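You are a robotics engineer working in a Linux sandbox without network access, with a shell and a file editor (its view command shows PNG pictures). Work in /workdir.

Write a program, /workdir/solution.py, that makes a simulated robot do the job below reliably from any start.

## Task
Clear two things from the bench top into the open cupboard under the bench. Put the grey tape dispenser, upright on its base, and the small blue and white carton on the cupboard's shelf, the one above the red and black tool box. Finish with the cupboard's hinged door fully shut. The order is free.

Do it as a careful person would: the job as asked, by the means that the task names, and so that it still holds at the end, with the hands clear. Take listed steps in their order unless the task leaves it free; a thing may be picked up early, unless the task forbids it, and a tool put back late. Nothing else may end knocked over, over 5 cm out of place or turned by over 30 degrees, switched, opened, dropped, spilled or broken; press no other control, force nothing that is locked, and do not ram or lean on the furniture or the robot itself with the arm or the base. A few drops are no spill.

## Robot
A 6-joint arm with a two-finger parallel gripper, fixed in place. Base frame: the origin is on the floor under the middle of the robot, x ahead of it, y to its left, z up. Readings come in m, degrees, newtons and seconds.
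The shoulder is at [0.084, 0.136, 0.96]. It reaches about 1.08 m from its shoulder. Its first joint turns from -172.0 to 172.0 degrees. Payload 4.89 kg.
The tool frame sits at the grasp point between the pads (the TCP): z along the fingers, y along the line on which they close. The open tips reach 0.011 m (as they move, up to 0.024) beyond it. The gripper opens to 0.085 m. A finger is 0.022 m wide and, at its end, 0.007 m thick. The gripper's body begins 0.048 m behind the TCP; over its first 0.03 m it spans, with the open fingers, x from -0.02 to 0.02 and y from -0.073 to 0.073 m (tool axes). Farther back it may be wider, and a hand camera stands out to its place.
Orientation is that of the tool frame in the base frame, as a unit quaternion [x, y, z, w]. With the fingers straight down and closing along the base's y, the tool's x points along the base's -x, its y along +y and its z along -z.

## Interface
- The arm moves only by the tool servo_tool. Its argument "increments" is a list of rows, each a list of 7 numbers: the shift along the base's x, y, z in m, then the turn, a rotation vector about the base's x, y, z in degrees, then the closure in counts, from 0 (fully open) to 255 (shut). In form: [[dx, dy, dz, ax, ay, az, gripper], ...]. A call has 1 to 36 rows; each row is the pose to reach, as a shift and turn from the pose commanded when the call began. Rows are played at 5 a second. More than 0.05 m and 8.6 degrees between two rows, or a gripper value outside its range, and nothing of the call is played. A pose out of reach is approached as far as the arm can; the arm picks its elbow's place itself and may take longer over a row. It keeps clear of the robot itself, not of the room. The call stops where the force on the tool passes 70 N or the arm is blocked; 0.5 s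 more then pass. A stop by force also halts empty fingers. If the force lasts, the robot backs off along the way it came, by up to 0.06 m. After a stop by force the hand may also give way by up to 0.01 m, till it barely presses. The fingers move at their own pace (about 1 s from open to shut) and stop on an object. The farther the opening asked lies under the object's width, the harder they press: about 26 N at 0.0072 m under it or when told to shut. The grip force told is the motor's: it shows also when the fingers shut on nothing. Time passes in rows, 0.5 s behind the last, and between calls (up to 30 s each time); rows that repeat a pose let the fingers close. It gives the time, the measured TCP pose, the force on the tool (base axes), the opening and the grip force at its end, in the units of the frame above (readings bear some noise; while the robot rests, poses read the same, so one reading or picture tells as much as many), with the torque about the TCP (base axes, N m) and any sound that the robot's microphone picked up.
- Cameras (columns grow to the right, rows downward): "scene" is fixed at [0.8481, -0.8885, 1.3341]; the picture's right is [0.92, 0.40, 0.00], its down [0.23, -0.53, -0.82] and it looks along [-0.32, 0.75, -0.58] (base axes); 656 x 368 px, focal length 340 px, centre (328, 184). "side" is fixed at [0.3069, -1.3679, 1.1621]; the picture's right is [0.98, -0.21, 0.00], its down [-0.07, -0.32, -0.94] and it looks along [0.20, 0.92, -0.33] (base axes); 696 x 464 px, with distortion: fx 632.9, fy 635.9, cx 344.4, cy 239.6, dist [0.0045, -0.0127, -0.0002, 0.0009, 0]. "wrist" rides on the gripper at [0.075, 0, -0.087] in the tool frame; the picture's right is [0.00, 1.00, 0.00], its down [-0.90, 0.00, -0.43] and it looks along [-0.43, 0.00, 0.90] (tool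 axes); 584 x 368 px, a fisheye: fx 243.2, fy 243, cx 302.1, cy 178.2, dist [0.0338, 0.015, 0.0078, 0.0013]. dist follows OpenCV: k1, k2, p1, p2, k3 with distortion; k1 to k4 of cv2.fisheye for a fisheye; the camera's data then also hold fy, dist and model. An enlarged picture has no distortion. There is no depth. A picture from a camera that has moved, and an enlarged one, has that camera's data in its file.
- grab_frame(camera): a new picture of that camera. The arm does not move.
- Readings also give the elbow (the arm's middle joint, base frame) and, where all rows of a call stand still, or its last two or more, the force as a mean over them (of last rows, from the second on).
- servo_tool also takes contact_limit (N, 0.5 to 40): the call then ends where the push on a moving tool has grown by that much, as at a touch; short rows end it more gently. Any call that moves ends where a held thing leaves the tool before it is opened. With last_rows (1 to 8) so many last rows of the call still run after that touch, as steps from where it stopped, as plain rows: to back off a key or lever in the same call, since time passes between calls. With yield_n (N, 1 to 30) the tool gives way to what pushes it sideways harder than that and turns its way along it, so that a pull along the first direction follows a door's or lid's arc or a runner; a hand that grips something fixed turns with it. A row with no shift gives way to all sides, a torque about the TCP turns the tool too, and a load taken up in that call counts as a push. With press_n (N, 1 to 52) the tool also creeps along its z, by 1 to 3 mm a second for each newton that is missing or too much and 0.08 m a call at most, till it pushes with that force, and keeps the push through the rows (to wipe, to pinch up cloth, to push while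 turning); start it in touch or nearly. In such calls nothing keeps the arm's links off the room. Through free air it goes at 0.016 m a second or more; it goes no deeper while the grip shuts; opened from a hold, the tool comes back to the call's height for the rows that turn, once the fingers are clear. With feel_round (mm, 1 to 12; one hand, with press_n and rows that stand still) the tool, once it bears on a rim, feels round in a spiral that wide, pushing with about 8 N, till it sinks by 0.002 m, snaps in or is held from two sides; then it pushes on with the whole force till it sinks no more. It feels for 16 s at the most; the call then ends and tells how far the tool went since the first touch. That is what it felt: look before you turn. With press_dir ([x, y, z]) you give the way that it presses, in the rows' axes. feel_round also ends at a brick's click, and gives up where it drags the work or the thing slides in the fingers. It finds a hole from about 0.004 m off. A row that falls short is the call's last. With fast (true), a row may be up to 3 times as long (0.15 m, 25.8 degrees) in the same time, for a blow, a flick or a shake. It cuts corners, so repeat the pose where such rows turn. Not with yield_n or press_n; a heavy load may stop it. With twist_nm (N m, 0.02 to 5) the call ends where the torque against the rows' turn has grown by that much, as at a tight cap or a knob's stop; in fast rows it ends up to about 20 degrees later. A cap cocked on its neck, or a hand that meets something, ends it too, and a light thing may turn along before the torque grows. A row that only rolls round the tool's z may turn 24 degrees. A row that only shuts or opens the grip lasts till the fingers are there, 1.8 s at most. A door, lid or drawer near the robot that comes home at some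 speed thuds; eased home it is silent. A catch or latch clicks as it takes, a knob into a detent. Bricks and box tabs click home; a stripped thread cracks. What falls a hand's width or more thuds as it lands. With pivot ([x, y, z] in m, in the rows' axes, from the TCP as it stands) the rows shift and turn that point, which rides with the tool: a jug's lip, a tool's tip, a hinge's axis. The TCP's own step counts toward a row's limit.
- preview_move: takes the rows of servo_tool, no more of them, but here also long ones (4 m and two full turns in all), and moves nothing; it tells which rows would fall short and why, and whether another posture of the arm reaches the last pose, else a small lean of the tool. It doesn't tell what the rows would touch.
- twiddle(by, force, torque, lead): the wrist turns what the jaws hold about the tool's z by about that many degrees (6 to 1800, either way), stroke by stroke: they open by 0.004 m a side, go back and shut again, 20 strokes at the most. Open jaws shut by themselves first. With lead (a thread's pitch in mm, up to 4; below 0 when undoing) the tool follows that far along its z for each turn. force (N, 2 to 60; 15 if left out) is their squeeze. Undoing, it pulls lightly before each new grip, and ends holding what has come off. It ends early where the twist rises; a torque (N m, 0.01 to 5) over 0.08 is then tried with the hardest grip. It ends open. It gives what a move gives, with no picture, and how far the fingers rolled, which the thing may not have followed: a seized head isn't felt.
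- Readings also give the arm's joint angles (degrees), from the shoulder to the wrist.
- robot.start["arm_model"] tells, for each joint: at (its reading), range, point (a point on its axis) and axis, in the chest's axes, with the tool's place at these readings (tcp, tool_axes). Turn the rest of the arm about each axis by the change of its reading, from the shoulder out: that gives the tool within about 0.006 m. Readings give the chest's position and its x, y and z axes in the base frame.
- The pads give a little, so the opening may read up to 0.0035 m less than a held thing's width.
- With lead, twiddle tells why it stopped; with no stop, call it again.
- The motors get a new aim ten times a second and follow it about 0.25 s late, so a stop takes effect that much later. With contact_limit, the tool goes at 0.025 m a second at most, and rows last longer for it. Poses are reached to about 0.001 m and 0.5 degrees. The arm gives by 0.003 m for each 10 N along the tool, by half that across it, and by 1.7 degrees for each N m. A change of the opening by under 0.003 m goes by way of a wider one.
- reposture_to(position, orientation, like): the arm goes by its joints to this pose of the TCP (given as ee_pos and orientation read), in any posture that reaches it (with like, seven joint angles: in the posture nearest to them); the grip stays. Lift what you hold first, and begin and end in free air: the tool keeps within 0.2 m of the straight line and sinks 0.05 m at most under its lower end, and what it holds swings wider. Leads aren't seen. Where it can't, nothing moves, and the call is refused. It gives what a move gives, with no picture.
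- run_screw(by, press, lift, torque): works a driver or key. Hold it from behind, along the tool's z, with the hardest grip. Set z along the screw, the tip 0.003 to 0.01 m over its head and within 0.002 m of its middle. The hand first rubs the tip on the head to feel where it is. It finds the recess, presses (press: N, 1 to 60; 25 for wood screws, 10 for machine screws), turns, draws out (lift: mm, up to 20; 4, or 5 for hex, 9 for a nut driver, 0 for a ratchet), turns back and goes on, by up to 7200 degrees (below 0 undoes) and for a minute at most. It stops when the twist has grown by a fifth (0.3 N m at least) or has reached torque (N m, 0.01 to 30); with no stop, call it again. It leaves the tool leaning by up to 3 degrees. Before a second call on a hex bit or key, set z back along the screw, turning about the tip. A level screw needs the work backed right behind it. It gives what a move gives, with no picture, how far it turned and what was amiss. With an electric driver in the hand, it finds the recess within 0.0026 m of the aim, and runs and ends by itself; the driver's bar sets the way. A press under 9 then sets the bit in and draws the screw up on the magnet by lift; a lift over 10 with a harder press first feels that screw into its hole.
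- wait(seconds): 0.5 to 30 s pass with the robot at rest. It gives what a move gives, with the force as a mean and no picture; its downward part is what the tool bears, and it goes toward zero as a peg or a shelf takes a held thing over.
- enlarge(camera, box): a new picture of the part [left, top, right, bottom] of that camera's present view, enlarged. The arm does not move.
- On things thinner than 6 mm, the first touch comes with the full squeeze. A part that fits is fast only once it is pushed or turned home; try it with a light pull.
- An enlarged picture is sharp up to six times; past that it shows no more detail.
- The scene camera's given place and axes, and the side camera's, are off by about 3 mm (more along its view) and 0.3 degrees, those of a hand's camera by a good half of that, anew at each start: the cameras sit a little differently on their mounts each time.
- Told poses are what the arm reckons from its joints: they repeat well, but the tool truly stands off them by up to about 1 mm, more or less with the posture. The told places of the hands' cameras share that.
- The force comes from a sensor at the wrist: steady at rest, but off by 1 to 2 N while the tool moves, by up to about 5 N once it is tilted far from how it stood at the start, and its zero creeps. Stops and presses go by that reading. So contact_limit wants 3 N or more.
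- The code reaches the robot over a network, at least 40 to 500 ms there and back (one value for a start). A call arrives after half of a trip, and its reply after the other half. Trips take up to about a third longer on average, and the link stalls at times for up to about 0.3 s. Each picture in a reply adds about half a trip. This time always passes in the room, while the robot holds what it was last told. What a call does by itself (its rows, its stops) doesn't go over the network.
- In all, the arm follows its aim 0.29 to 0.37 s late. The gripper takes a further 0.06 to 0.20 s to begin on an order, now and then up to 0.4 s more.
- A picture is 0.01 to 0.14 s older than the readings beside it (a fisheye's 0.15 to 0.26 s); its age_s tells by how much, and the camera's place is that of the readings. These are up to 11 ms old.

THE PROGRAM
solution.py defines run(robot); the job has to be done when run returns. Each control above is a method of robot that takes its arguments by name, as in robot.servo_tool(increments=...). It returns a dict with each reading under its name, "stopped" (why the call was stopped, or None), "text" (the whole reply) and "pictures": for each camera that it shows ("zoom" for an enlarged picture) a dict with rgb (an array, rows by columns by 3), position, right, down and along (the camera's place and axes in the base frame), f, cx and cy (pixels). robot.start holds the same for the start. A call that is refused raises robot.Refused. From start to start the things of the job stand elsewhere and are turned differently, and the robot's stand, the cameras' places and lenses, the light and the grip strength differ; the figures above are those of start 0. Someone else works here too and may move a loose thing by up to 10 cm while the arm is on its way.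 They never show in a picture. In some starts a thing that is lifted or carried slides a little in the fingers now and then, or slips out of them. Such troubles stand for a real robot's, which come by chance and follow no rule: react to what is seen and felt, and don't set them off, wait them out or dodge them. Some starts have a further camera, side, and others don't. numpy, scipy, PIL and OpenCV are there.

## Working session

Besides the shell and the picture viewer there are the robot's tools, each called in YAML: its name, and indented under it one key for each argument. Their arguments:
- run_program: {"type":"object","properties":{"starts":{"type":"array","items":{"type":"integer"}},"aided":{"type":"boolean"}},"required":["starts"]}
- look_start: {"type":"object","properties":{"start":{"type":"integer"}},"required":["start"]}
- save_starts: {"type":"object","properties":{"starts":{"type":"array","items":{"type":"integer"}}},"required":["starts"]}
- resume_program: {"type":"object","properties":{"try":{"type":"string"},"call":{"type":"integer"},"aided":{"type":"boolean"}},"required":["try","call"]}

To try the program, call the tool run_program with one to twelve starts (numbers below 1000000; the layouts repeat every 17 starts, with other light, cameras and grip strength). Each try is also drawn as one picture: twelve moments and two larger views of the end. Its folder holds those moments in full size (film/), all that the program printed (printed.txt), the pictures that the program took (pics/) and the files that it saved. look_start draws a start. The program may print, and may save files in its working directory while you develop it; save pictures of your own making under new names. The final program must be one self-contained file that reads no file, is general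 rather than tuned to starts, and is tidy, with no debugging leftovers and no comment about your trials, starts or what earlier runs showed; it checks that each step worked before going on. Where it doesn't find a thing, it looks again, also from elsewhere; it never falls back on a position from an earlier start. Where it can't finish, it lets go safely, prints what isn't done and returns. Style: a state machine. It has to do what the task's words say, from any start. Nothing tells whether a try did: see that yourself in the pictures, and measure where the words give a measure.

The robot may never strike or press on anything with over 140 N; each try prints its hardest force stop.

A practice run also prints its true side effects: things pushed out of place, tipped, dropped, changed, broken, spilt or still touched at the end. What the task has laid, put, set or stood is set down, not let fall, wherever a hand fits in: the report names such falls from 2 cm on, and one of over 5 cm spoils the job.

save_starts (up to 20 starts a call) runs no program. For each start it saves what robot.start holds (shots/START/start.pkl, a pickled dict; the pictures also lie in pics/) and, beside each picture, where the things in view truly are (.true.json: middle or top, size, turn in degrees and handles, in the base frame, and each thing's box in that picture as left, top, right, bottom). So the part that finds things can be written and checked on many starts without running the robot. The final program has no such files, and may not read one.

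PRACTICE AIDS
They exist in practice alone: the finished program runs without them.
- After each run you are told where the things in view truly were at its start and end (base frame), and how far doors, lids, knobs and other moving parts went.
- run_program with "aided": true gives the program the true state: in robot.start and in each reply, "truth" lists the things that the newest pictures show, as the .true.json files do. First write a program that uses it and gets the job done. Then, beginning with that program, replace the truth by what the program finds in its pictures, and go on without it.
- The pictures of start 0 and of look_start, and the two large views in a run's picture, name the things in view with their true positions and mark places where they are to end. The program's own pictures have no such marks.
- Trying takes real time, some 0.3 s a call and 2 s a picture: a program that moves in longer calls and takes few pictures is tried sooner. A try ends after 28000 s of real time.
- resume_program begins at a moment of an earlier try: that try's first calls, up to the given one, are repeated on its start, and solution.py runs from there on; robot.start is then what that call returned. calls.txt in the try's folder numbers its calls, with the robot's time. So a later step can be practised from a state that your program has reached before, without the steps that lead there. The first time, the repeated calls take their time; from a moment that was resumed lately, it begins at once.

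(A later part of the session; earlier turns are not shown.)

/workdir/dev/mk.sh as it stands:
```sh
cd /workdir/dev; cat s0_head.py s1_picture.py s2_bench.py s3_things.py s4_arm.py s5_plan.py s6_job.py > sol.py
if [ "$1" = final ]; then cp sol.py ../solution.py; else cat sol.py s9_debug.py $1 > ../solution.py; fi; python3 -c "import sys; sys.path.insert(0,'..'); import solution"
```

```bash
cd /workdir; for s in 44444 20 32 56; do echo == $s; awk '/^LIFT/{exit} /is_ready/{p=1} /^FIND_THINGS/{p=0} p' runs/023_start$s/log.txt | cut -c1-190; done
```

```text
== 44444
   = is_ready True
  22 t45.3 r8  [0.616 0.366 0.793] F[-2.1, 0.7, 2.7] w0.0581 g23.3    <tape rel [19  0  3] tilt 0 yaw -0 z 0.76>
  23 t48.1 r8  [0.616 0.366 0.793] F[0.4, 0.4, 0.1] w0.0648 g0.0    <tape rel [19  0  3] tilt 0 yaw 0 z 0.76>
  24 t50.4 r8  [0.616 0.366 0.854] F[0.6, -0.1, -0.1] w0.0651 g0.0    <tape rel [ 18   0 -57] tilt 0 yaw -0 z 0.76>
  25 t52.8 r8  [0.616 0.366 0.854] F[0.3, 1.2, 0.8] w0.0189 g24.3    <tape rel [ 18   0 -58] tilt 0 yaw -0 z 0.76>
RECOVER
PUT_BACK
  27 t55.9 r36 12 [0.616 0.366 0.854] F[-0.2, 0.9, 0.6] w0.0189 g24.0 stopped in row 5: the force on the tool changed by as much a   <tape rel [ 18   0 -58] tilt 0 yaw -0 z 0.76>
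  28 t58.2 r8  [0.616 0.366 0.854] F[-0.1, 0.4, -0.3] w0.0847 g0.0    <tape rel [ 18   0 -58] tilt 0 yaw -0 z 0.76>
  29 t59.5 r3  [0.616 0.366 0.858] F[0.1, 0.8, -0.6] w0.0847 g0.1    <tape rel [ 18   0 -62] tilt 0 yaw -0 z 0.76>
   = is_ready True
  41 t82.2 r8  [0.617 0.367 0.794] F[-1.5, -1.4, 0.4] w0.0584 g22.9    <tape rel [18  0  3] tilt 0 yaw -0 z 0.76>
  42 t84.9 r8  [0.617 0.367 0.792] F[0.6, 0.1, -0.1] w0.0655 g0.1    <tape rel [18  0  4] tilt 0 yaw -0 z 0.76>
  43 t86.8 r6  [0.618 0.367 0.84 ] F[0.0, 0.4, -0.5] w0.0655 g0.0    <tape rel [ 18   0 -44] tilt 0 yaw -0 z 0.76>
  44 t90.0 r8  [0.618 0.367 0.84 ] F[-1.0, 1.5, -0.7] w0.0189 g23.7    <tape rel [ 17   0 -44] tilt 0 yaw -0 z 0.76>
RECOVER
PUT_BACK
  46 t93.2 r30 12 [0.618 0.367 0.84 ] F[-0.3, 1.2, 0.2] w0.0189 g23.7 stopped in row 5: the force on the tool changed by as much a   <tape rel [ 18   0 -44] tilt 0 yaw -0 z 0.76>
  47 t95.5 r8  [0.617 0.367 0.84 ] F[0.4, 0.8, -0.5] w0.0851 g0.0    <tape rel [ 18   0 -44] tilt 0 yaw -0 z 0.76>
  48 t97.2 r5  [0.618 0.367 0.858] F[0.3, 0.6, -0.4] w0.0851 g0.1    <tape rel [ 18   0 -62] tilt 0 yaw -0 z 0.76>
   = is_ready True
  66 t128.3 r8  [0.554 0.443 0.794] F[-1.1, 1.2, -0.1] w0.0581 g24.3    <tape rel [19 -1  2] tilt 0 yaw 0 z 0.76>
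== 20
   = is_ready True
  26 t66.8 r8  [0.61  0.365 0.794] F[2.2, 0.6, 0.9] w0.0581 g23.6    <tape rel [21  0  3] tilt 0 yaw -0 z 0.76>
  27 t69.2 r8  [0.61  0.365 0.794] F[2.1, 0.8, 0.3] w0.0656 g0.0    <tape rel [22  1  3] tilt 0 yaw 0 z 0.76>
  28 t71.7 r8  [0.61  0.365 0.854] F[2.2, 1.0, 0.3] w0.0656 g0.1    <tape rel [ 22   1 -58] tilt 0 yaw -0 z 0.76>
  29 t74.1 r8  [0.61  0.365 0.854] F[2.8, 1.5, 0.4] w0.0187 g23.0    <tape rel [ 22   1 -58] tilt 0 yaw 0 z 0.76>
RECOVER
PUT_BACK
  31 t77.6 r36 12 [0.61  0.365 0.854] F[2.2, 1.0, 0.1] w0.0187 g24.0 stopped in row 5: the force on the tool changed by as much a   <tape rel [ 22   1 -58] tilt 0 yaw 0 z 0.76>
  32 t80.0 r8  [0.61  0.365 0.854] F[1.7, 0.2, 0.7] w0.0851 g0.1    <tape rel [ 22   0 -58] tilt 0 yaw 0 z 0.76>
  33 t81.5 r3  [0.611 0.365 0.858] F[1.9, 0.6, 0.6] w0.0851 g0.0    <tape rel [ 21   0 -62] tilt 0 yaw 0 z 0.76>
   = is_ready True
  48 t131.8 r8  [0.61  0.365 0.793] F[0.1, 2.0, 1.1] w0.0581 g23.2    <tape rel [22  0  3] tilt 0 yaw 0 z 0.76>
  49 t134.7 r8  [0.61  0.365 0.793] F[2.0, 0.7, 0.7] w0.0656 g0.0    <tape rel [22  0  3] tilt 0 yaw 0 z 0.76>
  50 t136.7 r6  [0.61  0.365 0.84 ] F[2.1, 0.3, 0.5] w0.0656 g0.0    <tape rel [ 22   0 -44] tilt 0 yaw 0 z 0.76>
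  51 t140.0 r8  [0.611 0.365 0.84 ] F[1.9, 0.4, 0.1] w0.0187 g23.9    <tape rel [ 22   0 -44] tilt 0 yaw 0 z 0.76>
RECOVER
PUT_BACK
  53 t143.5 r30 12 [0.61  0.365 0.84 ] F[2.2, 0.3, 0.3] w0.0187 g24.1 stopped in row 5: the force on the tool changed by as much a   <tape rel [ 22   0 -44] tilt 0 yaw 0 z 0.76>
  54 t147.0 r8  [0.61  0.366 0.84 ] F[2.0, 0.7, 0.5] w0.0851 g0.1    <tape rel [ 22   0 -44] tilt 0 yaw 0 z 0.76>
  55 t148.9 r5  [0.611 0.365 0.858] F[2.2, 0.3, 0.4] w0.0851 g0.1    <tape rel [ 22   0 -62] tilt 0 yaw 0 z 0.76>
   = is_ready True
  70 t199.6 r8  [0.611 0.366 0.793] F[1.0, 0.3, 1.6] w0.0581 g24.2    <tape rel [22 -1  3] tilt 0 yaw -0 z 0.76>
== 32
   = is_ready True
  21 t45.6 r8  [0.196 0.658 0.798] F[0.4, -0.8, -0.4] w0.058 g28.3    <tape rel [-9  0 -2] tilt 0 yaw -0 z 0.76>
  22 t48.1 r8  [0.196 0.658 0.798] F[0.7, -0.7, -0.7] w0.0655 g0.1    <tape rel [-9  0 -2] tilt 0 yaw -0 z 0.76>
  23 t50.1 r6  [0.196 0.658 0.854] F[1.0, -0.8, -0.7] w0.0655 g0.1    <tape rel [ -9   1 -58] tilt 0 yaw -0 z 0.76>
  24 t52.5 r8  [0.196 0.658 0.854] F[-1.1, -0.2, -0.5] w0.0188 g28.2    <tape rel [ -9   1 -58] tilt 0 yaw -0 z 0.76>
RECOVER
PUT_BACK
  26 t55.9 r35 12 [0.196 0.658 0.854] F[0.2, -0.7, -0.3] w0.0188 g28.0 stopped in row 5: the force on the tool changed by as much a   <tape rel [ -9   1 -58] tilt 0 yaw -0 z 0.76>
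  27 t58.4 r8  [0.196 0.658 0.854] F[0.6, -0.9, -0.6] w0.0851 g0.0    <tape rel [ -9   1 -58] tilt 0 yaw -0 z 0.76>
  28 t59.8 r3  [0.196 0.657 0.863] F[0.7, -0.8, -1.0] w0.0851 g0.0    <tape rel [ -8   1 -67] tilt 0 yaw -0 z 0.76>
   = is_ready True
  40 t83.9 r8  [0.196 0.658 0.798] F[0.2, -0.5, -0.7] w0.058 g27.7    <tape rel [-10   0  -2] tilt 0 yaw -0 z 0.76>
  41 t86.3 r8  [0.196 0.659 0.798] F[0.4, -0.8, -0.5] w0.0655 g0.0    <tape rel [-10   0  -2] tilt 0 yaw -0 z 0.76>
  42 t88.3 r6  [0.196 0.658 0.84 ] F[0.6, -0.7, -1.2] w0.0655 g0.1    <tape rel [-10   0 -44] tilt 0 yaw -0 z 0.76>
  43 t90.8 r8  [0.196 0.658 0.84 ] F[1.1, -0.6, -0.5] w0.0188 g27.8    <tape rel [-10   0 -44] tilt 0 yaw 0 z 0.76>
RECOVER
PUT_BACK
  45 t94.1 r27 12 [0.196 0.658 0.84 ] F[0.9, -0.3, -0.7] w0.0188 g27.8 stopped in row 5: the force on the tool changed by as much a   <tape rel [-10   0 -44] tilt 0 yaw 0 z 0.76>
  46 t96.6 r8  [0.196 0.658 0.84 ] F[0.8, -0.5, -1.0] w0.0851 g0.1    <tape rel [-10   0 -44] tilt 0 yaw 0 z 0.76>
  47 t98.4 r5  [0.196 0.658 0.863] F[0.5, -0.8, -1.3] w0.0851 g0.2    <tape rel [-10   0 -67] tilt 0 yaw -0 z 0.76>
   = is_ready True
  60 t123.8 r8  [0.197 0.658 0.799] F[-1.5, -3.1, 0.0] w0.058 g27.5    <tape rel [-9  0 -3] tilt 0 yaw -0 z 0.76>
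== 56
   = is_ready True
  21 t46.0 r8  [0.598 0.349 0.793] F[-0.9, -2.6, 2.5] w0.0588 g25.3    <tape rel [19  0  3] tilt 0 yaw 0 z 0.76>
  22 t48.6 r8  [0.598 0.349 0.793] F[-0.4, -1.3, 0.0] w0.0647 g0.0    <tape rel [19  0  3] tilt 0 yaw 0 z 0.76>
  23 t50.9 r8  [0.598 0.349 0.854] F[-0.2, -1.5, -0.3] w0.0647 g0.1    <tape rel [ 19   0 -58] tilt 0 yaw 0 z 0.76>
  24 t54.1 r8  [0.598 0.349 0.854] F[-0.8, -0.8, -0.6] w0.0189 g25.3    <tape rel [ 19   0 -58] tilt 0 yaw 0 z 0.76>
RECOVER
PUT_BACK
  26 t57.3 r36 12 [0.598 0.349 0.854] F[-1.0, -0.9, -0.3] w0.0189 g25.4 stopped in row 5: the force on the tool changed by as much a   <tape rel [ 19   0 -58] tilt 0 yaw 0 z 0.76>
  27 t60.7 r8  [0.598 0.349 0.854] F[-0.4, -1.5, 0.1] w0.0852 g0.1    <tape rel [ 19   0 -57] tilt 0 yaw 0 z 0.76>
  28 t62.0 r3  [0.599 0.349 0.858] F[-0.6, -1.3, 0.1] w0.0852 g0.0    <tape rel [ 19   1 -62] tilt 0 yaw 0 z 0.76>
   = is_ready True
  41 t86.7 r8  [0.598 0.348 0.793] F[-3.5, -2.9, 0.0] w0.0584 g25.7    <tape rel [20  0  3] tilt 0 yaw 0 z 0.76>
  42 t89.1 r8  [0.598 0.348 0.793] F[-1.0, -1.5, 0.3] w0.0653 g0.1    <tape rel [20  0  3] tilt 0 yaw 0 z 0.76>
  43 t91.1 r6  [0.598 0.348 0.84 ] F[-0.9, -1.8, 0.0] w0.0653 g0.2    <tape rel [ 20   0 -44] tilt 0 yaw 0 z 0.76>
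  44 t93.5 r8  [0.598 0.349 0.84 ] F[-1.6, -1.0, 2.1] w0.0189 g26.2    <tape rel [ 20   0 -44] tilt 0 yaw 0 z 0.76>
RECOVER
PUT_BACK
  46 t96.7 r30 12 [0.598 0.348 0.84 ] F[-1.8, -1.7, 0.5] w0.0189 g26.4 stopped in row 5: the force on the tool changed by as much a   <tape rel [ 20   0 -44] tilt 0 yaw 0 z 0.76>
  47 t99.0 r8  [0.598 0.348 0.84 ] F[-1.0, -1.7, 0.2] w0.0852 g0.2    <tape rel [ 20   0 -44] tilt 0 yaw 0 z 0.76>
  48 t100.8 r5  [0.598 0.348 0.858] F[-0.8, -1.5, -0.4] w0.0852 g0.0    <tape rel [ 20   0 -62] tilt 0 yaw 0 z 0.76>
   = is_ready True
  60 t123.9 r8  [0.597 0.348 0.793] F[0.4, -0.9, 0.4] w0.058 g25.2    <tape rel [21  0  3] tilt 0 yaw 0 z 0.76>
```

```bash
cd /workdir/dev; bash mk.sh final; cmp ../solution.py sol.py; awk 'length>100' ../solution.py; python3 -m pyflakes ../solution.py 2>&1 | head; grep -n -i "truth\|open(\|pickle\|start [0-9]\|trial\|practice\|debug" ../solution.py; cat s1_picture.py s2_bench.py; sed -n 110,210p s3_things.py
```

```text
python3.13: No module named pyflakes
# ---------------------------------------------------------------- pictures

def ramp(value, zero, one):
    return np.clip((value - zero) / (one - zero), 0, 1)


class Picture:
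    """One camera's picture in a reply of the robot."""

    def __init__(self, reply, camera):
        data = reply["pictures"][camera]
        self.rgb = np.asarray(data["rgb"], np.float32)
        self.origin = np.array(data["position"], float)
        self.axes = np.column_stack([data["right"], data["down"], data["along"]])
        self.lens = np.array([[data["f"], 0, data["cx"] - 0.5],
                              [0, data.get("fy", data["f"]), data["cy"] - 0.5],
                              [0, 0, 1]])
        self.dist = np.array(data.get("dist", np.zeros(4)), float)
        self.fisheye = data.get("model") == "fisheye"
        self.usable = np.ones(self.rgb.shape[:2], bool)
        if self.fisheye:
            rim = [self.origin + self.axes @ (2 * level(a) + UP) for a in np.arange(72) * 5 * DEG]
            self.usable = self.outline(np.array(rim), 0)
        if camera == "wrist":
            self.leave_out_gripper(reply)

    def pixels(self, points):
        local = (points - self.origin) @ self.axes
        flat = local[:, :2] / np.maximum(local[:, 2:], 1e-3)
        if self.fisheye:
            return cv2.fisheye.distortPoints(flat[None], self.lens, self.dist)[0]
        flat, none = np.column_stack([flat, np.ones(len(flat))]), np.zeros(3)
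        return cv2.projectPoints(flat, none, none, self.lens, self.dist)[0][:, 0]

    def rays(self, pixels):
        undistort = cv2.fisheye.undistortPoints if self.fisheye else cv2.undistortPoints
        flat = undistort(np.array(pixels, float).reshape(-1, 1, 2), self.lens, self.dist)[:, 0]
        return np.column_stack([flat, np.ones(len(flat))]) @ self.axes.T

    def at_height(self, pixels, height):
        """Where these pixels' rays come down to a height."""
        rays = self.rays(pixels)
        return self.origin + rays * (self.origin[2] - height) / np.maximum(-rays[:, 2:], 1e-3)

    def outline(self, points, margin):
        """The pixels that the convex body round these points covers."""
        mask = np.zeros(self.rgb.shape[:2], np.uint8)
        cv2.fillConvexPoly(mask, cv2.convexHull(np.rint(self.pixels(points)).astype(np.int32)), 1)
        return cv2.dilate(mask, np.ones((2 * margin + 1,) * 2)) > 0

    def leave_out(self, points, margin):
        self.usable &= ~self.outline(points, margin)

    def leave_out_gripper(self, reply):
        axes, half = Rotation.from_quat(reply["orientation"]).as_matrix(), reply["grip_width"] / 2
        tip = np.interp(half, [0, 0.028, 0.0425], [0.024, 0.019, 0.011])
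        pad = corners((-0.011, half, tip - 0.038), (0.011, half + 0.008, tip))
        joint = corners((-0.0135, half, tip - 0.055), (0.0135, half + 0.028, tip - 0.042))
        knuckle = corners((-0.016, 0.015, -0.095), (0.016, 0.068, -0.08))
        palm = corners((-0.011, 0, -0.09), (0.011, 0.03, -0.048))
        for part, side in product((pad, np.vstack([joint, knuckle]), palm), (-1, 1)):
            self.leave_out(reply["ee_pos"] + part * (1, side, 1) @ axes.T, 3)

    @cached_property
    def tints(self):
        """Red over green and green over blue, as logarithms, for each pixel."""
        red, green, blue = np.log(cv2.GaussianBlur(self.rgb, (0, 0), 0.8) + 8).transpose(2, 0, 1)
        return red - green, green - blue

    @cached_property
    def wood_or_floor(self):
        """1 on the bench's red wood, -1 on the floor's ochre and 0 elsewhere."""
        redness, yellowness = self.tints
        hue = np.arctan2(yellowness, redness)
        warm = self.usable & (np.hypot(redness, yellowness) > 0.2) & (abs(hue - 0.4) < 0.75)
        split = 0.45
        for _ in range(3):
            wood, floor = warm & (hue < split), warm & (hue >= split)
            if min(wood.sum(), floor.sum()) > 2000:
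                split = (np.median(hue[wood]) + np.median(hue[floor])) / 2
        if floor.any():  # dark wood that mirrors the floor has its hue
            floor &= self.rgb[..., 1] > 0.5 * np.median(self.rgb[floor, 1])
        return wood.astype(np.float32) - floor


# ---------------------------------------------------------------- the bench

BENCH_LENGTH, BENCH_FRONT, BENCH_BACK, BENCH_TOP = 2.7, -0.02, 0.88, 0.76
CUPBOARD_WIDTH, BOARD, DOOR_TOP = 0.48, 0.018, 0.726
SHELF_FRONT, SHELF_TOP = 0.04, 0.408


@dataclass(frozen=True)
class Bench:
    """The bench's frame: on the floor under the hinge, u to the right, v into the bench."""
    x: float
    y: float
    yaw: float
    door_angle: float

    def point(self, u, v, z):
        return turn(self.yaw) @ (u, v, z) + (self.x, self.y, 0)

    def local(self, points):
        return (points - self.point(0, 0, 0)) @ turn(self.yaw)

    def box(self, low, high, angle=0.0):
        return Box(low, high, self.point(0, 0, 0), turn(self.yaw + angle))

    def top(self):
        return self.box((-BENCH_LENGTH, BENCH_FRONT, BENCH_TOP - 0.03), (0, BENCH_BACK, BENCH_TOP))

    def carcass(self):
        return self.box((-CUPBOARD_WIDTH, BOARD, 0), (0, BENCH_BACK, BENCH_TOP))

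    def drawers(self):
        return self.box((-BENCH_LENGTH, 0, 0), (-2.3, BENCH_BACK, BENCH_TOP))

    def door(self):
        return self.box((-CUPBOARD_WIDTH, 0, 0.09), (0, BOARD, DOOR_TOP), self.door_angle)

    def clutter(self):
        """The strips at the back of its top where other things stand."""
        return [self.box((-0.55, 0.38, BENCH_TOP), (0, BENCH_BACK, BENCH_TOP + 0.08)),
                self.box((-BENCH_LENGTH, 0.5, BENCH_TOP), (0, BENCH_BACK, BENCH_TOP + 0.15))]

    def obstacles(self):
        left = -CUPBOARD_WIDTH
        return [self.top(), self.door(), *self.clutter(),
                self.box((left, BOARD, 0), (left + BOARD, BENCH_BACK, BENCH_TOP)),
                self.box((-BOARD, BOARD, 0), (0, BENCH_BACK, BENCH_TOP)),
                self.box((left, SHELF_FRONT - 0.01, 0), (0, BENCH_BACK, SHELF_TOP))]

    def covers(self, origin, rays):
        parts = (self.top(), self.carcass(), self.drawers(), self.door())
        return np.any([part.is_hit(origin, rays) for part in parts], axis=0)


class Outline:
    """Rays through the wood and the floor in some pictures, to which a bench is fitted."""

    def __init__(self, pictures, count, band=None):
        """Takes `count` rays a picture; with `band`, only that near to where the two meet."""
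        self.views = []
        for picture in pictures:
            kind = picture.wood_or_floor
            chosen = kind != 0
            for side in (-1, 1) if band else ():
                solid = cv2.erode(np.uint8(kind == side), np.ones((3, 3)))
                chosen &= cv2.dilate(solid, np.ones((2 * band + 3,) * 2)) > 0
            pixels = np.random.default_rng(0).permutation(np.argwhere(chosen))[:count]
            if len(pixels):
                self.views.append((picture.origin, picture.rays(pixels[:, ::-1]),
                                   kind[tuple(pixels.T)]))

    def match(self, bench):
        """The share of the wood that this bench covers, less the floor that it covers."""
        covered = sum(kind @ bench.covers(origin, rays) for origin, rays, kind in self.views)
        return covered / max(sum((kind > 0).sum() for *_, kind in self.views), 1)

    def fit(self, make_bench, bounds, seed=0):
        best = differential_evolution(lambda values: -self.match(make_bench(*values)), bounds,
                                      strategy="rand1bin", recombination=0.9, popsize=12,
                                      maxiter=70, tol=1e-3, polish=False, seed=seed)
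        return make_bench(*best.x), -best.fun


def locate_bench(pictures, seed):
    """The bench anywhere round the robot, roughly, and how well it matches."""
    def seen_from_robot(u, v, yaw, door_angle):
        return Bench(*(turn(yaw) @ (u, v, 0))[:2], yaw, door_angle)

    bounds = [(-0.3, 1.3), (0.25, 1.1), (-np.pi, np.pi), (30 * DEG, 115 * DEG)]
    return Outline(pictures, 2000).fit(seen_from_robot, bounds, seed)


def refine_bench(pictures, rough):
    """The bench near a rough guess, from its edges, and how well it matches."""
    bench = rough
    for band, shift, angle in ((12, 0.05, 5 * DEG), (4, 0.012, 1.5 * DEG)):
        middle = np.array([bench.x, bench.y, bench.yaw, bench.door_angle])
        span = np.array([shift, shift, angle, 2 * angle])
        bench, match = Outline(pictures, 4000, band).fit(Bench, np.c_[middle - span, middle + span])
    return bench, match


def measure_door(picture, bench):
    """The bench with its door at the angle that the picture shows."""
    guesses = [replace(bench, door_angle=angle) for angle in np.arange(0, 115, 0.5) * DEG]
    return max(guesses, key=Outline([picture], 20000, 10).match)


        washed_out = 0.5 * shares["plain"]  # under gloss any colour may look plain
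        self.gain = {colour: flat(np.maximum(shares[colour], washed_out)) - self.ground
                     for colour in (thing.mark, "plain", "any")}

    def paint(self, foot, yaw):
        """The colours, by number, that the thing would show standing here."""
        canvas, axes = np.zeros((self.SIDE,) * 2, np.uint8), turn(yaw)
        across, drop = (self.origin - foot) @ axes[:, 1], self.origin[2] - self.middle[2]

        def nearness(part):
            low, high = part[1][:2, 1]
            return -abs(across - ((low + high) / 2 if low * high > 0 else 0))

        for colour, points in sorted(self.thing.parts, key=nearness):
            rays = foot + points @ axes.T - self.origin
            flat = self.origin + rays * drop / np.maximum(-rays[:, 2:], 0.01)
            pixels = ((flat - self.middle)[:, :2] / self.STEP + self.SIDE / 2) * 16
            cv2.fillConvexPoly(canvas, cv2.convexHull(pixels.astype(np.int32)),
                               COLOURS.index(colour), shift=4)
        return canvas

    def tally(self, foot, yaw):
        """For each colour of the thing: the summed gain, the area seen and the whole area."""
        canvas, rows = self.paint(foot, yaw), []
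        for colour, gain in self.gain.items():
            mask = cv2.compare(canvas, COLOURS.index(colour), cv2.CMP_EQ)
            means = [cv2.mean(layer, mask)[0] for layer in (gain, self.usable)]
            rows.append(np.array(means + [1]) * cv2.countNonZero(mask))
        return np.array(rows).T

    def misfit(self, guess):
        return -self.tally(*guess)[0].sum()

    def settle(self, foot, yaw, step):
        """The foot and yaw near these at which the thing fits best."""
        guess = np.r_[foot[:2], yaw]
        simplex = guess + np.vstack([np.zeros(3), np.diag([step, step, 15 * step])])
        options = {"initial_simplex": simplex, "xatol": 3e-4, "fatol": 2, "maxfev": 120}
        best = minimize(lambda pose: self.misfit((np.r_[pose[:2], foot[2]], pose[2])),
                        guess, method="Nelder-Mead", options=options).x
        return np.r_[best[:2], foot[2]], wrap(best[2])

    def search(self, height):
        """The best foot and yaw round the patch's middle, with the thing tried both ways round."""
        shifts = [(0, 0, 0), (0.03, 0, 0), (-0.03, 0, 0), (0, 0.017, 0), (0, -0.017, 0)]
        guesses = [(np.r_[self.middle[:2], height] + turn(yaw) @ shift, yaw)
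                   for yaw in np.arange(0, 360, 15) * DEG for shift in shifts]
        first, second, *others = sorted(guesses, key=self.misfit)
        reverse = next(guess for guess in others if abs(wrap(guess[1] - first[1])) > 2)
        settled = [self.settle(*guess, 0.012) for guess in (first, second, reverse)]
        return min(settled, key=self.misfit)

    def colour_match(self, foot, yaw):
        """From 1, where the thing's mark and body are just as expected, down to -1."""
        gain, seen, area = self.tally(foot, yaw)[:, :2]
        return np.mean(gain / np.maximum(seen, 0.15 * area + 1))

    def shape_match(self, foot, yaw):
        """1 where the thing's outline is in view, is filled, and has bare wood all round it."""
        canvas = self.paint(foot, yaw)
        body, inner, outer = (cv2.dilate(canvas, np.ones((size, size))) > 0 for size in (1, 7, 17))
        bare_inside, bare_round = (self.ground[part].sum() / (self.usable[part].sum() + 1)
                                   for part in (body, outer & ~inner))
        in_view = self.usable[body].sum() / (body.sum() + 1)
        return ramp(in_view, 0.5, 0.9) * ramp(bare_inside, 0.3, 0.08) * ramp(bare_round, 0.3, 0.9)


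def find_thing(picture, thing, height, may_be_at, hint=None):
    """The best sighting of a thing standing at this height where `may_be_at` allows, or None.

    It is sought wherever its mark's colour shows, and round the point `hint`.
    """
    def is_searched(point):
        aside, drop = np.hypot(*(point - picture.origin)[:2]), picture.origin[2] - height
        return aside < 1.15 * drop and may_be_at(point)

    shares, tall = colour_shares(picture), thing.size[2] * UP
    marked = np.uint8((shares[thing.mark] > 0.5) & picture.usable)
    _, _, stats, centres = cv2.connectedComponentsWithStats(
        cv2.morphologyEx(marked, cv2.MORPH_CLOSE, np.ones((3, 3))))
    spots, areas = picture.at_height(centres, height + 0.85 * tall[2]), stats[:, cv2.CC_STAT_AREA]
    spots = [spots[i] for i in np.argsort(-areas) if i and areas[i] > 25]
    spots = spots if hint is None else [hint + tall / 2] + spots
    sightings = []
    for spot in list(filter(is_searched, spots))[:5]:
        foot, yaw = Patch(picture, shares, thing, spot).search(height)
        patch = Patch(picture, shares, thing, foot + tall / 2)
        foot, yaw = patch.settle(foot, yaw, 0.004)
        if is_searched(foot):
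            match = patch.colour_match(foot, yaw) * patch.shape_match(foot, yaw)
            sightings.append(Sighting(thing, foot, yaw, match))
    return max(sightings, key=lambda sighting: sighting.match, default=None)
```

run_program:
  starts: [200,201,202,203,204,205,206,207,208,209,210,211]

```text
start 200: the program ran to its end; ended at 260 s after 101 calls; force stops 0; side effects: none; picture: runs/024_start200/film.png
truly, at the start (base frame, m): tape dispenser middle [0.6, 0.313, 0.796], turned -133.0 degrees; spare parts carton middle [0.468, 0.542, 0.777], turned 119.0 degrees; bench cupboard door middle [0.697, -0.372, 0.408], turned to 90.0 degrees (shut 0.0, open 110.0); charging cable middle [0.71, 0.197, 0.763]; charging plug middle [0.674, 0.278, 0.763], turned -45.0 degrees; bench charger middle [0.884, 0.163, 0.777], turned -45.0 degrees
truly, at the end (base frame, m): tape dispenser middle [0.864, 0.021, 0.444], turned -135.0 degrees; spare parts carton middle [0.759, 0.13, 0.425], turned -135.0 degrees; bench cupboard door middle [0.709, -0.032, 0.408], turned to -0.0 degrees (shut 0.0, open 110.0); charging cable middle [0.71, 0.197, 0.763]
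truly, parts that move: bench cupboard door turns from 0 (shut) to 110 (open) degrees: 90 at the start, -0 to 90 on the way, -0 at the end; warming plate key slides from 0 (shut) to 2 (open) mm: -0 at the start, -0 to -0 on the way, -0 at the end; pedal bin lid turns from 0 (shut) to 94 (open) degrees: -0 at the start, -0 to -0 on the way, -0 at the end
Done.

start 201: the program ran to its end; ended at 285 s after 110 calls; force stops 0; side effects: none; picture: runs/024_start201/film.png
truly, at the start (base frame, m): tape dispenser middle [0.101, 0.609, 0.796], turned 5.0 degrees; bench cupboard shelf top [0.525, 0.74, 0.408], turned 0.0 degrees; spare parts carton middle [0.023, 0.733, 0.777], turned -25.0 degrees; bench cupboard door middle [0.756, 0.279, 0.408], turned to 90.0 degrees (shut 0.0, open 110.0); spare battery middle [0.01, 0.865, 0.763], turned 0.0 degrees; spare battery middle [0.075, 0.865, 0.763], turned 0.0 degrees; charging cable middle [0.363, 0.691, 0.763]; spare battery middle [0.14, 0.865, 0.763], turned 0.0 degrees
truly, at the end (base frame, m): tape dispenser middle [0.596, 0.678, 0.444], turned -90.0 degrees; bench cupboard shelf top [0.525, 0.74, 0.408], turned 0.0 degrees; spare parts carton middle [0.446, 0.678, 0.425], turned -90.0 degrees; bench cupboard door middle [0.524, 0.529, 0.408], turned to -0.0 degrees (shut 0.0, open 110.0); charging cable middle [0.363, 0.691, 0.763]
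truly, parts that move: bench cupboard door turns from 0 (shut) to 110 (open) degrees: 90 at the start, -0 to 90 on the way, -0 at the end; warming plate key slides from 0 (shut) to 2 (open) mm: -0 at the start, -0 to -0 on the way, -0 at the end; right tool box catch turns from 0 (shut) to 100 (open) degrees: 0 at the start, 0 to 0 on the way, 0 at the end; tool box lid turns from 0 (shut) to 105 (open) degrees: -0 at the start, -0 to -0 on the way, -0 at the end; left tool box catch turns from 0 (shut) to 100 (open) degrees: 0 at the start, 0 to 0 on the way, 0 at the end; pedal bin lid turns from 0 (shut) to 94 (open) degrees: -0 at the start, -0 to -0 on the way, -0 at the end
LIFT: the tape dispenser slipped
Done.

start 202: the program ran to its end; ended at 411 s after 139 calls; force stops 0; side effects: none; picture: runs/024_start202/film.png
truly, at the start (base frame, m): tape dispenser middle [0.197, 0.649, 0.796], turned 102.0 degrees; bench cupboard shelf top [0.575, 0.74, 0.408], turned 0.0 degrees; spare parts carton middle [0.019, 0.719, 0.777], turned 33.0 degrees; bench cupboard door middle [0.806, 0.279, 0.408], turned to 90.0 degrees (shut 0.0, open 110.0); charging cable middle [0.413, 0.691, 0.763]
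truly, at the end (base frame, m): tape dispenser middle [0.648, 0.679, 0.444], turned 90.0 degrees; bench cupboard shelf top [0.575, 0.74, 0.408], turned 0.0 degrees; spare parts carton middle [0.497, 0.677, 0.425], turned -90.0 degrees; bench cupboard door middle [0.574, 0.529, 0.408], turned to -0.0 degrees (shut 0.0, open 110.0); charging cable middle [0.413, 0.691, 0.763]
truly, parts that move: bench cupboard door turns from 0 (shut) to 110 (open) degrees: 90 at the start, -0 to 90 on the way, -0 at the end; warming plate key slides from 0 (shut) to 2 (open) mm: -0 at the start, -0 to -0 on the way, -0 at the end; right tool box catch turns from 0 (shut) to 100 (open) degrees: 0 at the start, 0 to 0 on the way, 0 at the end; tool box lid turns from 0 (shut) to 105 (open) degrees: -0 at the start, -0 to -0 on the way, -0 at the end; left tool box catch turns from 0 (shut) to 100 (open) degrees: 0 at the start, 0 to 0 on the way, 0 at the end; pedal bin lid turns from 0 (shut) to 94 (open) degrees: -0 at the start, -0 to -0 on the way, -0 at the end
CARRY_TO_EDGE: the tape dispenser has slid in the fingers
CARRY_TO_EDGE: the tape dispenser has slid in the fingers
Done.

start 203: the program ran to its end; ended at 289 s after 111 calls; force stops 0; side effects: none; picture: runs/024_start203/film.png
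truly, at the start (base frame, m): tape dispenser middle [0.48, 0.442, 0.796], turned -142.0 degrees; spare parts carton middle [0.319, 0.542, 0.777], turned -48.0 degrees; bench cupboard door middle [0.697, -0.302, 0.408], turned to 90.0 degrees (shut 0.0, open 110.0); charging cable middle [0.71, 0.268, 0.763]; charging plug middle [0.674, 0.349, 0.763], turned -45.0 degrees; bench charger middle [0.884, 0.234, 0.777], turned -45.0 degrees
truly, at the end (base frame, m): tape dispenser middle [0.863, 0.091, 0.444], turned 45.0 degrees; spare parts carton middle [0.758, 0.198, 0.425], turned -135.0 degrees; bench cupboard door middle [0.709, 0.039, 0.408], turned to -0.0 degrees (shut 0.0, open 110.0); charging cable middle [0.71, 0.268, 0.763]
truly, parts that move: bench cupboard door turns from 0 (shut) to 110 (open) degrees: 90 at the start, -0 to 90 on the way, -0 at the end; warming plate key slides from 0 (shut) to 2 (open) mm: -0 at the start, -0 to -0 on the way, -0 at the end; right tool box catch turns from 0 (shut) to 100 (open) degrees: 0 at the start, 0 to 0 on the way, 0 at the end; tool box lid turns from 0 (shut) to 105 (open) degrees: -0 at the start, -0 to -0 on the way, -0 at the end; left tool box catch turns from 0 (shut) to 100 (open) degrees: 0 at the start, 0 to 0 on the way, 0 at the end; pedal bin lid turns from 0 (shut) to 94 (open) degrees: -0 at the start, -0 to -0 on the way, -0 at the end
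CARRY_TO_EDGE: the carton slipped
Done.

start 204: the program ran to its end; ended at 244 s after 97 calls; force stops 0; side effects: none; picture: runs/024_start204/film.png
truly, at the start (base frame, m): tape dispenser middle [0.65, 0.453, 0.796], turned 43.0 degrees; bench cupboard shelf top [0.93, 0.188, 0.408], turned -45.0 degrees; spare parts carton middle [0.459, 0.551, 0.777], turned -19.0 degrees; bench cupboard door middle [0.768, -0.302, 0.408], turned to 90.0 degrees (shut 0.0, open 110.0); charging cable middle [0.781, 0.268, 0.763]; charging plug middle [0.744, 0.349, 0.763], turned -45.0 degrees; bench charger middle [0.954, 0.234, 0.777], turned -45.0 degrees
truly, at the end (base frame, m): tape dispenser middle [0.93, 0.082, 0.444], turned 45.0 degrees; spare parts carton middle [0.834, 0.2, 0.425], turned -135.0 degrees; bench cupboard door middle [0.78, 0.039, 0.408], turned to -0.0 degrees (shut 0.0, open 110.0); charging cable middle [0.781, 0.268, 0.763]
truly, parts that move: bench cupboard door turns from 0 (shut) to 110 (open) degrees: 90 at the start, -0 to 90 on the way, -0 at the end; warming plate key slides from 0 (shut) to 2 (open) mm: -0 at the start, -0 to -0 on the way, -0 at the end; right tool box catch turns from 0 (shut) to 100 (open) degrees: 0 at the start, 0 to 0 on the way, 0 at the end; tool box lid turns from 0 (shut) to 105 (open) degrees: -0 at the start, -0 to -0 on the way, -0 at the end; left tool box catch turns from 0 (shut) to 100 (open) degrees: 0 at the start, 0 to 0 on the way, 0 at the end; pedal bin lid turns from 0 (shut) to 94 (open) degrees: -0 at the start, -0 to -0 on the way, -0 at the end
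Done.

start 205: the program ran to its end; ended at 408 s after 156 calls; force stops 0; side effects: none; picture: runs/024_start205/film.png
truly, at the start (base frame, m): tape dispenser middle [0.558, 0.371, 0.796], turned -143.0 degrees; bench cupboard shelf top [0.894, 0.152, 0.408], turned -45.0 degrees; spare parts carton middle [0.411, 0.554, 0.777], turned 39.0 degrees; bench cupboard door middle [0.732, -0.337, 0.408], turned to 90.0 degrees (shut 0.0, open 110.0)
truly, at the end (base frame, m): tape dispenser middle [0.901, 0.06, 0.444], turned -135.0 degrees; spare parts carton middle [0.791, 0.164, 0.425], turned -135.0 degrees; bench cupboard door middle [0.745, 0.003, 0.408], turned to -0.0 degrees (shut 0.0, open 110.0); charging cable middle [0.746, 0.232, 0.763]
truly, parts that move: bench cupboard door turns from 0 (shut) to 110 (open) degrees: 90 at the start, -0 to 90 on the way, -0 at the end; warming plate key slides from 0 (shut) to 2 (open) mm: -0 at the start, -0 to -0 on the way, -0 at the end; tool box lid turns from 0 (shut) to 105 (open) degrees: -0 at the start, -0 to -0 on the way, -0 at the end; left tool box catch turns from 0 (shut) to 100 (open) degrees: 0 at the start, 0 to 0 on the way, 0 at the end; pedal bin lid turns from 0 (shut) to 94 (open) degrees: -0 at the start, -0 to -0 on the way, -0 at the end
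LIFT: the tape dispenser slipped
CARRY_TO_EDGE: the carton slipped
CARRY_TO_EDGE: the carton has slid in the fingers
Done.

start 206: the program ran to its end; ended at 419 s after 151 calls; force stops 0; side effects: none; picture: runs/024_start206/film.png
truly, at the start (base frame, m): tape dispenser middle [0.658, 0.414, 0.796], turned 64.0 degrees; bench cupboard shelf top [0.965, 0.152, 0.408], turned -45.0 degrees; spare parts carton middle [0.529, 0.621, 0.777], turned -6.0 degrees; bench cupboard door middle [0.803, -0.337, 0.408], turned to 90.0 degrees (shut 0.0, open 110.0)
truly, at the end (base frame, m): tape dispenser middle [0.966, 0.054, 0.444], turned 45.0 degrees; spare parts carton middle [0.866, 0.165, 0.425], turned -135.0 degrees; bench cupboard door middle [0.815, 0.004, 0.408], turned to -0.0 degrees (shut 0.0, open 110.0); charging cable middle [0.816, 0.232, 0.763]
truly, parts that move: bench cupboard door turns from 0 (shut) to 110 (open) degrees: 90 at the start, -0 to 90 on the way, -0 at the end; warming plate key slides from 0 (shut) to 2 (open) mm: -0 at the start, -0 to -0 on the way, -0 at the end; right tool box catch turns from 0 (shut) to 100 (open) degrees: 0 at the start, 0 to 0 on the way, 0 at the end; tool box lid turns from 0 (shut) to 105 (open) degrees: -0 at the start, -0 to -0 on the way, -0 at the end; left tool box catch turns from 0 (shut) to 100 (open) degrees: 0 at the start, 0 to 0 on the way, 0 at the end; pedal bin lid turns from 0 (shut) to 94 (open) degrees: -0 at the start, -0 to -0 on the way, -0 at the end
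CARRY_TO_EDGE: the carton slipped
CARRY_TO_EDGE: the carton slipped
CARRY_TO_EDGE: the carton slipped
Done.

start 207: the program ran to its end; ended at 322 s after 107 calls; force stops 0; side effects: none; picture: runs/024_start207/film.png
truly, at the start (base frame, m): tape dispenser middle [0.623, 0.347, 0.796], turned 128.0 degrees; spare parts carton middle [0.302, 0.434, 0.777], turned 71.0 degrees; bench cupboard door middle [0.732, -0.408, 0.408], turned to 90.0 degrees (shut 0.0, open 110.0)
truly, at the end (base frame, m): tape dispenser middle [0.9, -0.014, 0.444], turned -135.0 degrees; spare parts carton middle [0.795, 0.093, 0.425], turned -135.0 degrees; bench cupboard door middle [0.745, -0.067, 0.408], turned to -0.0 degrees (shut 0.0, open 110.0); charging cable middle [0.746, 0.162, 0.763]
truly, parts that move: bench cupboard door turns from 0 (shut) to 110 (open) degrees: 90 at the start, -0 to 90 on the way, -0 at the end; warming plate key slides from 0 (shut) to 2 (open) mm: -0 at the start, -0 to -0 on the way, -0 at the end; pedal bin lid turns from 0 (shut) to 94 (open) degrees: -0 at the start, -0 to -0 on the way, -0 at the end
Done.

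start 208: the program ran to its end; ended at 290 s after 98 calls; force stops 0; side effects: none; picture: runs/024_start208/film.png
truly, at the start (base frame, m): tape dispenser middle [0.514, 0.175, 0.796], turned -57.0 degrees; bench cupboard shelf top [0.894, 0.082, 0.408], turned -45.0 degrees; spare parts carton middle [0.399, 0.53, 0.777], turned 68.0 degrees; bench cupboard door middle [0.732, -0.408, 0.408], turned to 90.0 degrees (shut 0.0, open 110.0); charging cable middle [0.746, 0.162, 0.763]
truly, at the end (base frame, m): tape dispenser middle [0.901, -0.011, 0.444], turned -135.0 degrees; spare parts carton middle [0.793, 0.093, 0.425], turned -135.0 degrees; bench cupboard door middle [0.745, -0.067, 0.408], turned to -0.0 degrees (shut 0.0, open 110.0); charging cable middle [0.746, 0.162, 0.763]
truly, parts that move: bench cupboard door turns from 0 (shut) to 110 (open) degrees: 90 at the start, -0 to 90 on the way, -0 at the end; warming plate key slides from 0 (shut) to 2 (open) mm: -0 at the start, -0 to -0 on the way, -0 at the end; tool box lid turns from 0 (shut) to 105 (open) degrees: -0 at the start, -0 to -0 on the way, -0 at the end; left tool box catch turns from 0 (shut) to 100 (open) degrees: 0 at the start, 0 to 0 on the way, 0 at the end; pedal bin lid turns from 0 (shut) to 94 (open) degrees: -0 at the start, -0 to -0 on the way, -0 at the end
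Done.

start 209: the program ran to its end; ended at 245 s after 93 calls; force stops 0; side effects: none; picture: runs/024_start209/film.png
truly, at the start (base frame, m): tape dispenser middle [0.612, 0.363, 0.796], turned -133.0 degrees; bench cupboard shelf top [0.894, 0.152, 0.408], turned -45.0 degrees; spare parts carton middle [0.287, 0.573, 0.777], turned -64.0 degrees; bench cupboard door middle [0.732, -0.337, 0.408], turned to 90.0 degrees (shut 0.0, open 110.0)
truly, at the end (base frame, m): tape dispenser middle [0.9, 0.06, 0.444], turned -135.0 degrees; spare parts carton middle [0.793, 0.166, 0.425], turned -135.0 degrees; bench cupboard door middle [0.745, 0.003, 0.408], turned to -0.0 degrees (shut 0.0, open 110.0); charging cable middle [0.746, 0.232, 0.763]
truly, parts that move: bench cupboard door turns from 0 (shut) to 110 (open) degrees: 90 at the start, -0 to 90 on the way, -0 at the end; warming plate key slides from 0 (shut) to 2 (open) mm: -0 at the start, -0 to -0 on the way, -0 at the end; tool box lid turns from 0 (shut) to 105 (open) degrees: -0 at the start, -0 to -0 on the way, -0 at the end; left tool box catch turns from 0 (shut) to 100 (open) degrees: 0 at the start, 0 to 0 on the way, 0 at the end; pedal bin lid turns from 0 (shut) to 94 (open) degrees: -0 at the start, -0 to -0 on the way, -0 at the end
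Done.

start 210: the program ran to its end; ended at 310 s after 110 calls; force stops 0; side effects: none; picture: runs/024_start210/film.png
truly, at the start (base frame, m): tape dispenser middle [0.621, 0.384, 0.796], turned -114.0 degrees; bench cupboard shelf top [0.93, 0.117, 0.408], turned -45.0 degrees; spare parts carton middle [0.438, 0.577, 0.777], turned -44.0 degrees; bench cupboard door middle [0.768, -0.372, 0.408], turned to 90.0 degrees (shut 0.0, open 110.0)
truly, at the end (base frame, m): tape dispenser middle [0.937, 0.022, 0.444], turned -136.0 degrees; bench cupboard shelf top [0.93, 0.117, 0.408], turned -45.0 degrees; spare parts carton middle [0.83, 0.127, 0.425], turned -135.0 degrees; bench cupboard door middle [0.78, -0.032, 0.408], turned to -0.0 degrees (shut 0.0, open 110.0); charging cable middle [0.781, 0.197, 0.763]
truly, parts that move: bench cupboard door turns from 0 (shut) to 110 (open) degrees: 90 at the start, -0 to 90 on the way, -0 at the end; warming plate key slides from 0 (shut) to 2 (open) mm: -0 at the start, -0 to -0 on the way, -0 at the end; right tool box catch turns from 0 (shut) to 100 (open) degrees: 0 at the start, 0 to 0 on the way, 0 at the end; tool box lid turns from 0 (shut) to 105 (open) degrees: -0 at the start, -0 to -0 on the way, -0 at the end; left tool box catch turns from 0 (shut) to 100 (open) degrees: 0 at the start, 0 to 0 on the way, 0 at the end; pedal bin lid turns from 0 (shut) to 94 (open) degrees: -0 at the start, -0 to -0 on the way, -0 at the end
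CARRY_TO_EDGE: the tape dispenser slipped
Done.

start 211: the program ran to its end; ended at 291 s after 98 calls; force stops 0; side effects: none; picture: runs/024_start211/film.png
truly, at the start (base frame, m): tape dispenser middle [0.423, 0.358, 0.796], turned 128.0 degrees; bench cupboard shelf top [0.894, 0.152, 0.408], turned -45.0 degrees; spare parts carton middle [0.436, 0.538, 0.777], turned -22.0 degrees; bench cupboard door middle [0.732, -0.337, 0.408], turned to 90.0 degrees (shut 0.0, open 110.0)
truly, at the end (base frame, m): tape dispenser middle [0.902, 0.06, 0.444], turned -134.0 degrees; bench cupboard shelf top [0.894, 0.152, 0.408], turned -45.0 degrees; spare parts carton middle [0.794, 0.165, 0.425], turned -135.0 degrees; bench cupboard door middle [0.745, 0.004, 0.408], turned to -0.0 degrees (shut 0.0, open 110.0); charging cable middle [0.746, 0.232, 0.763]
truly, parts that move: bench cupboard door turns from 0 (shut) to 110 (open) degrees: 90 at the start, -0 to 90 on the way, -0 at the end; warming plate key slides from 0 (shut) to 2 (open) mm: -0 at the start, -0 to -0 on the way, -0 at the end; right tool box catch turns from 0 (shut) to 100 (open) degrees: 0 at the start, 0 to 0 on the way, 0 at the end; tool box lid turns from 0 (shut) to 105 (open) degrees: -0 at the start, -0 to -0 on the way, -0 at the end; left tool box catch turns from 0 (shut) to 100 (open) degrees: 0 at the start, 0 to 0 on the way, 0 at the end; pedal bin lid turns from 0 (shut) to 94 (open) degrees: -0 at the start, -0 to -0 on the way, -0 at the end
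Done.
```

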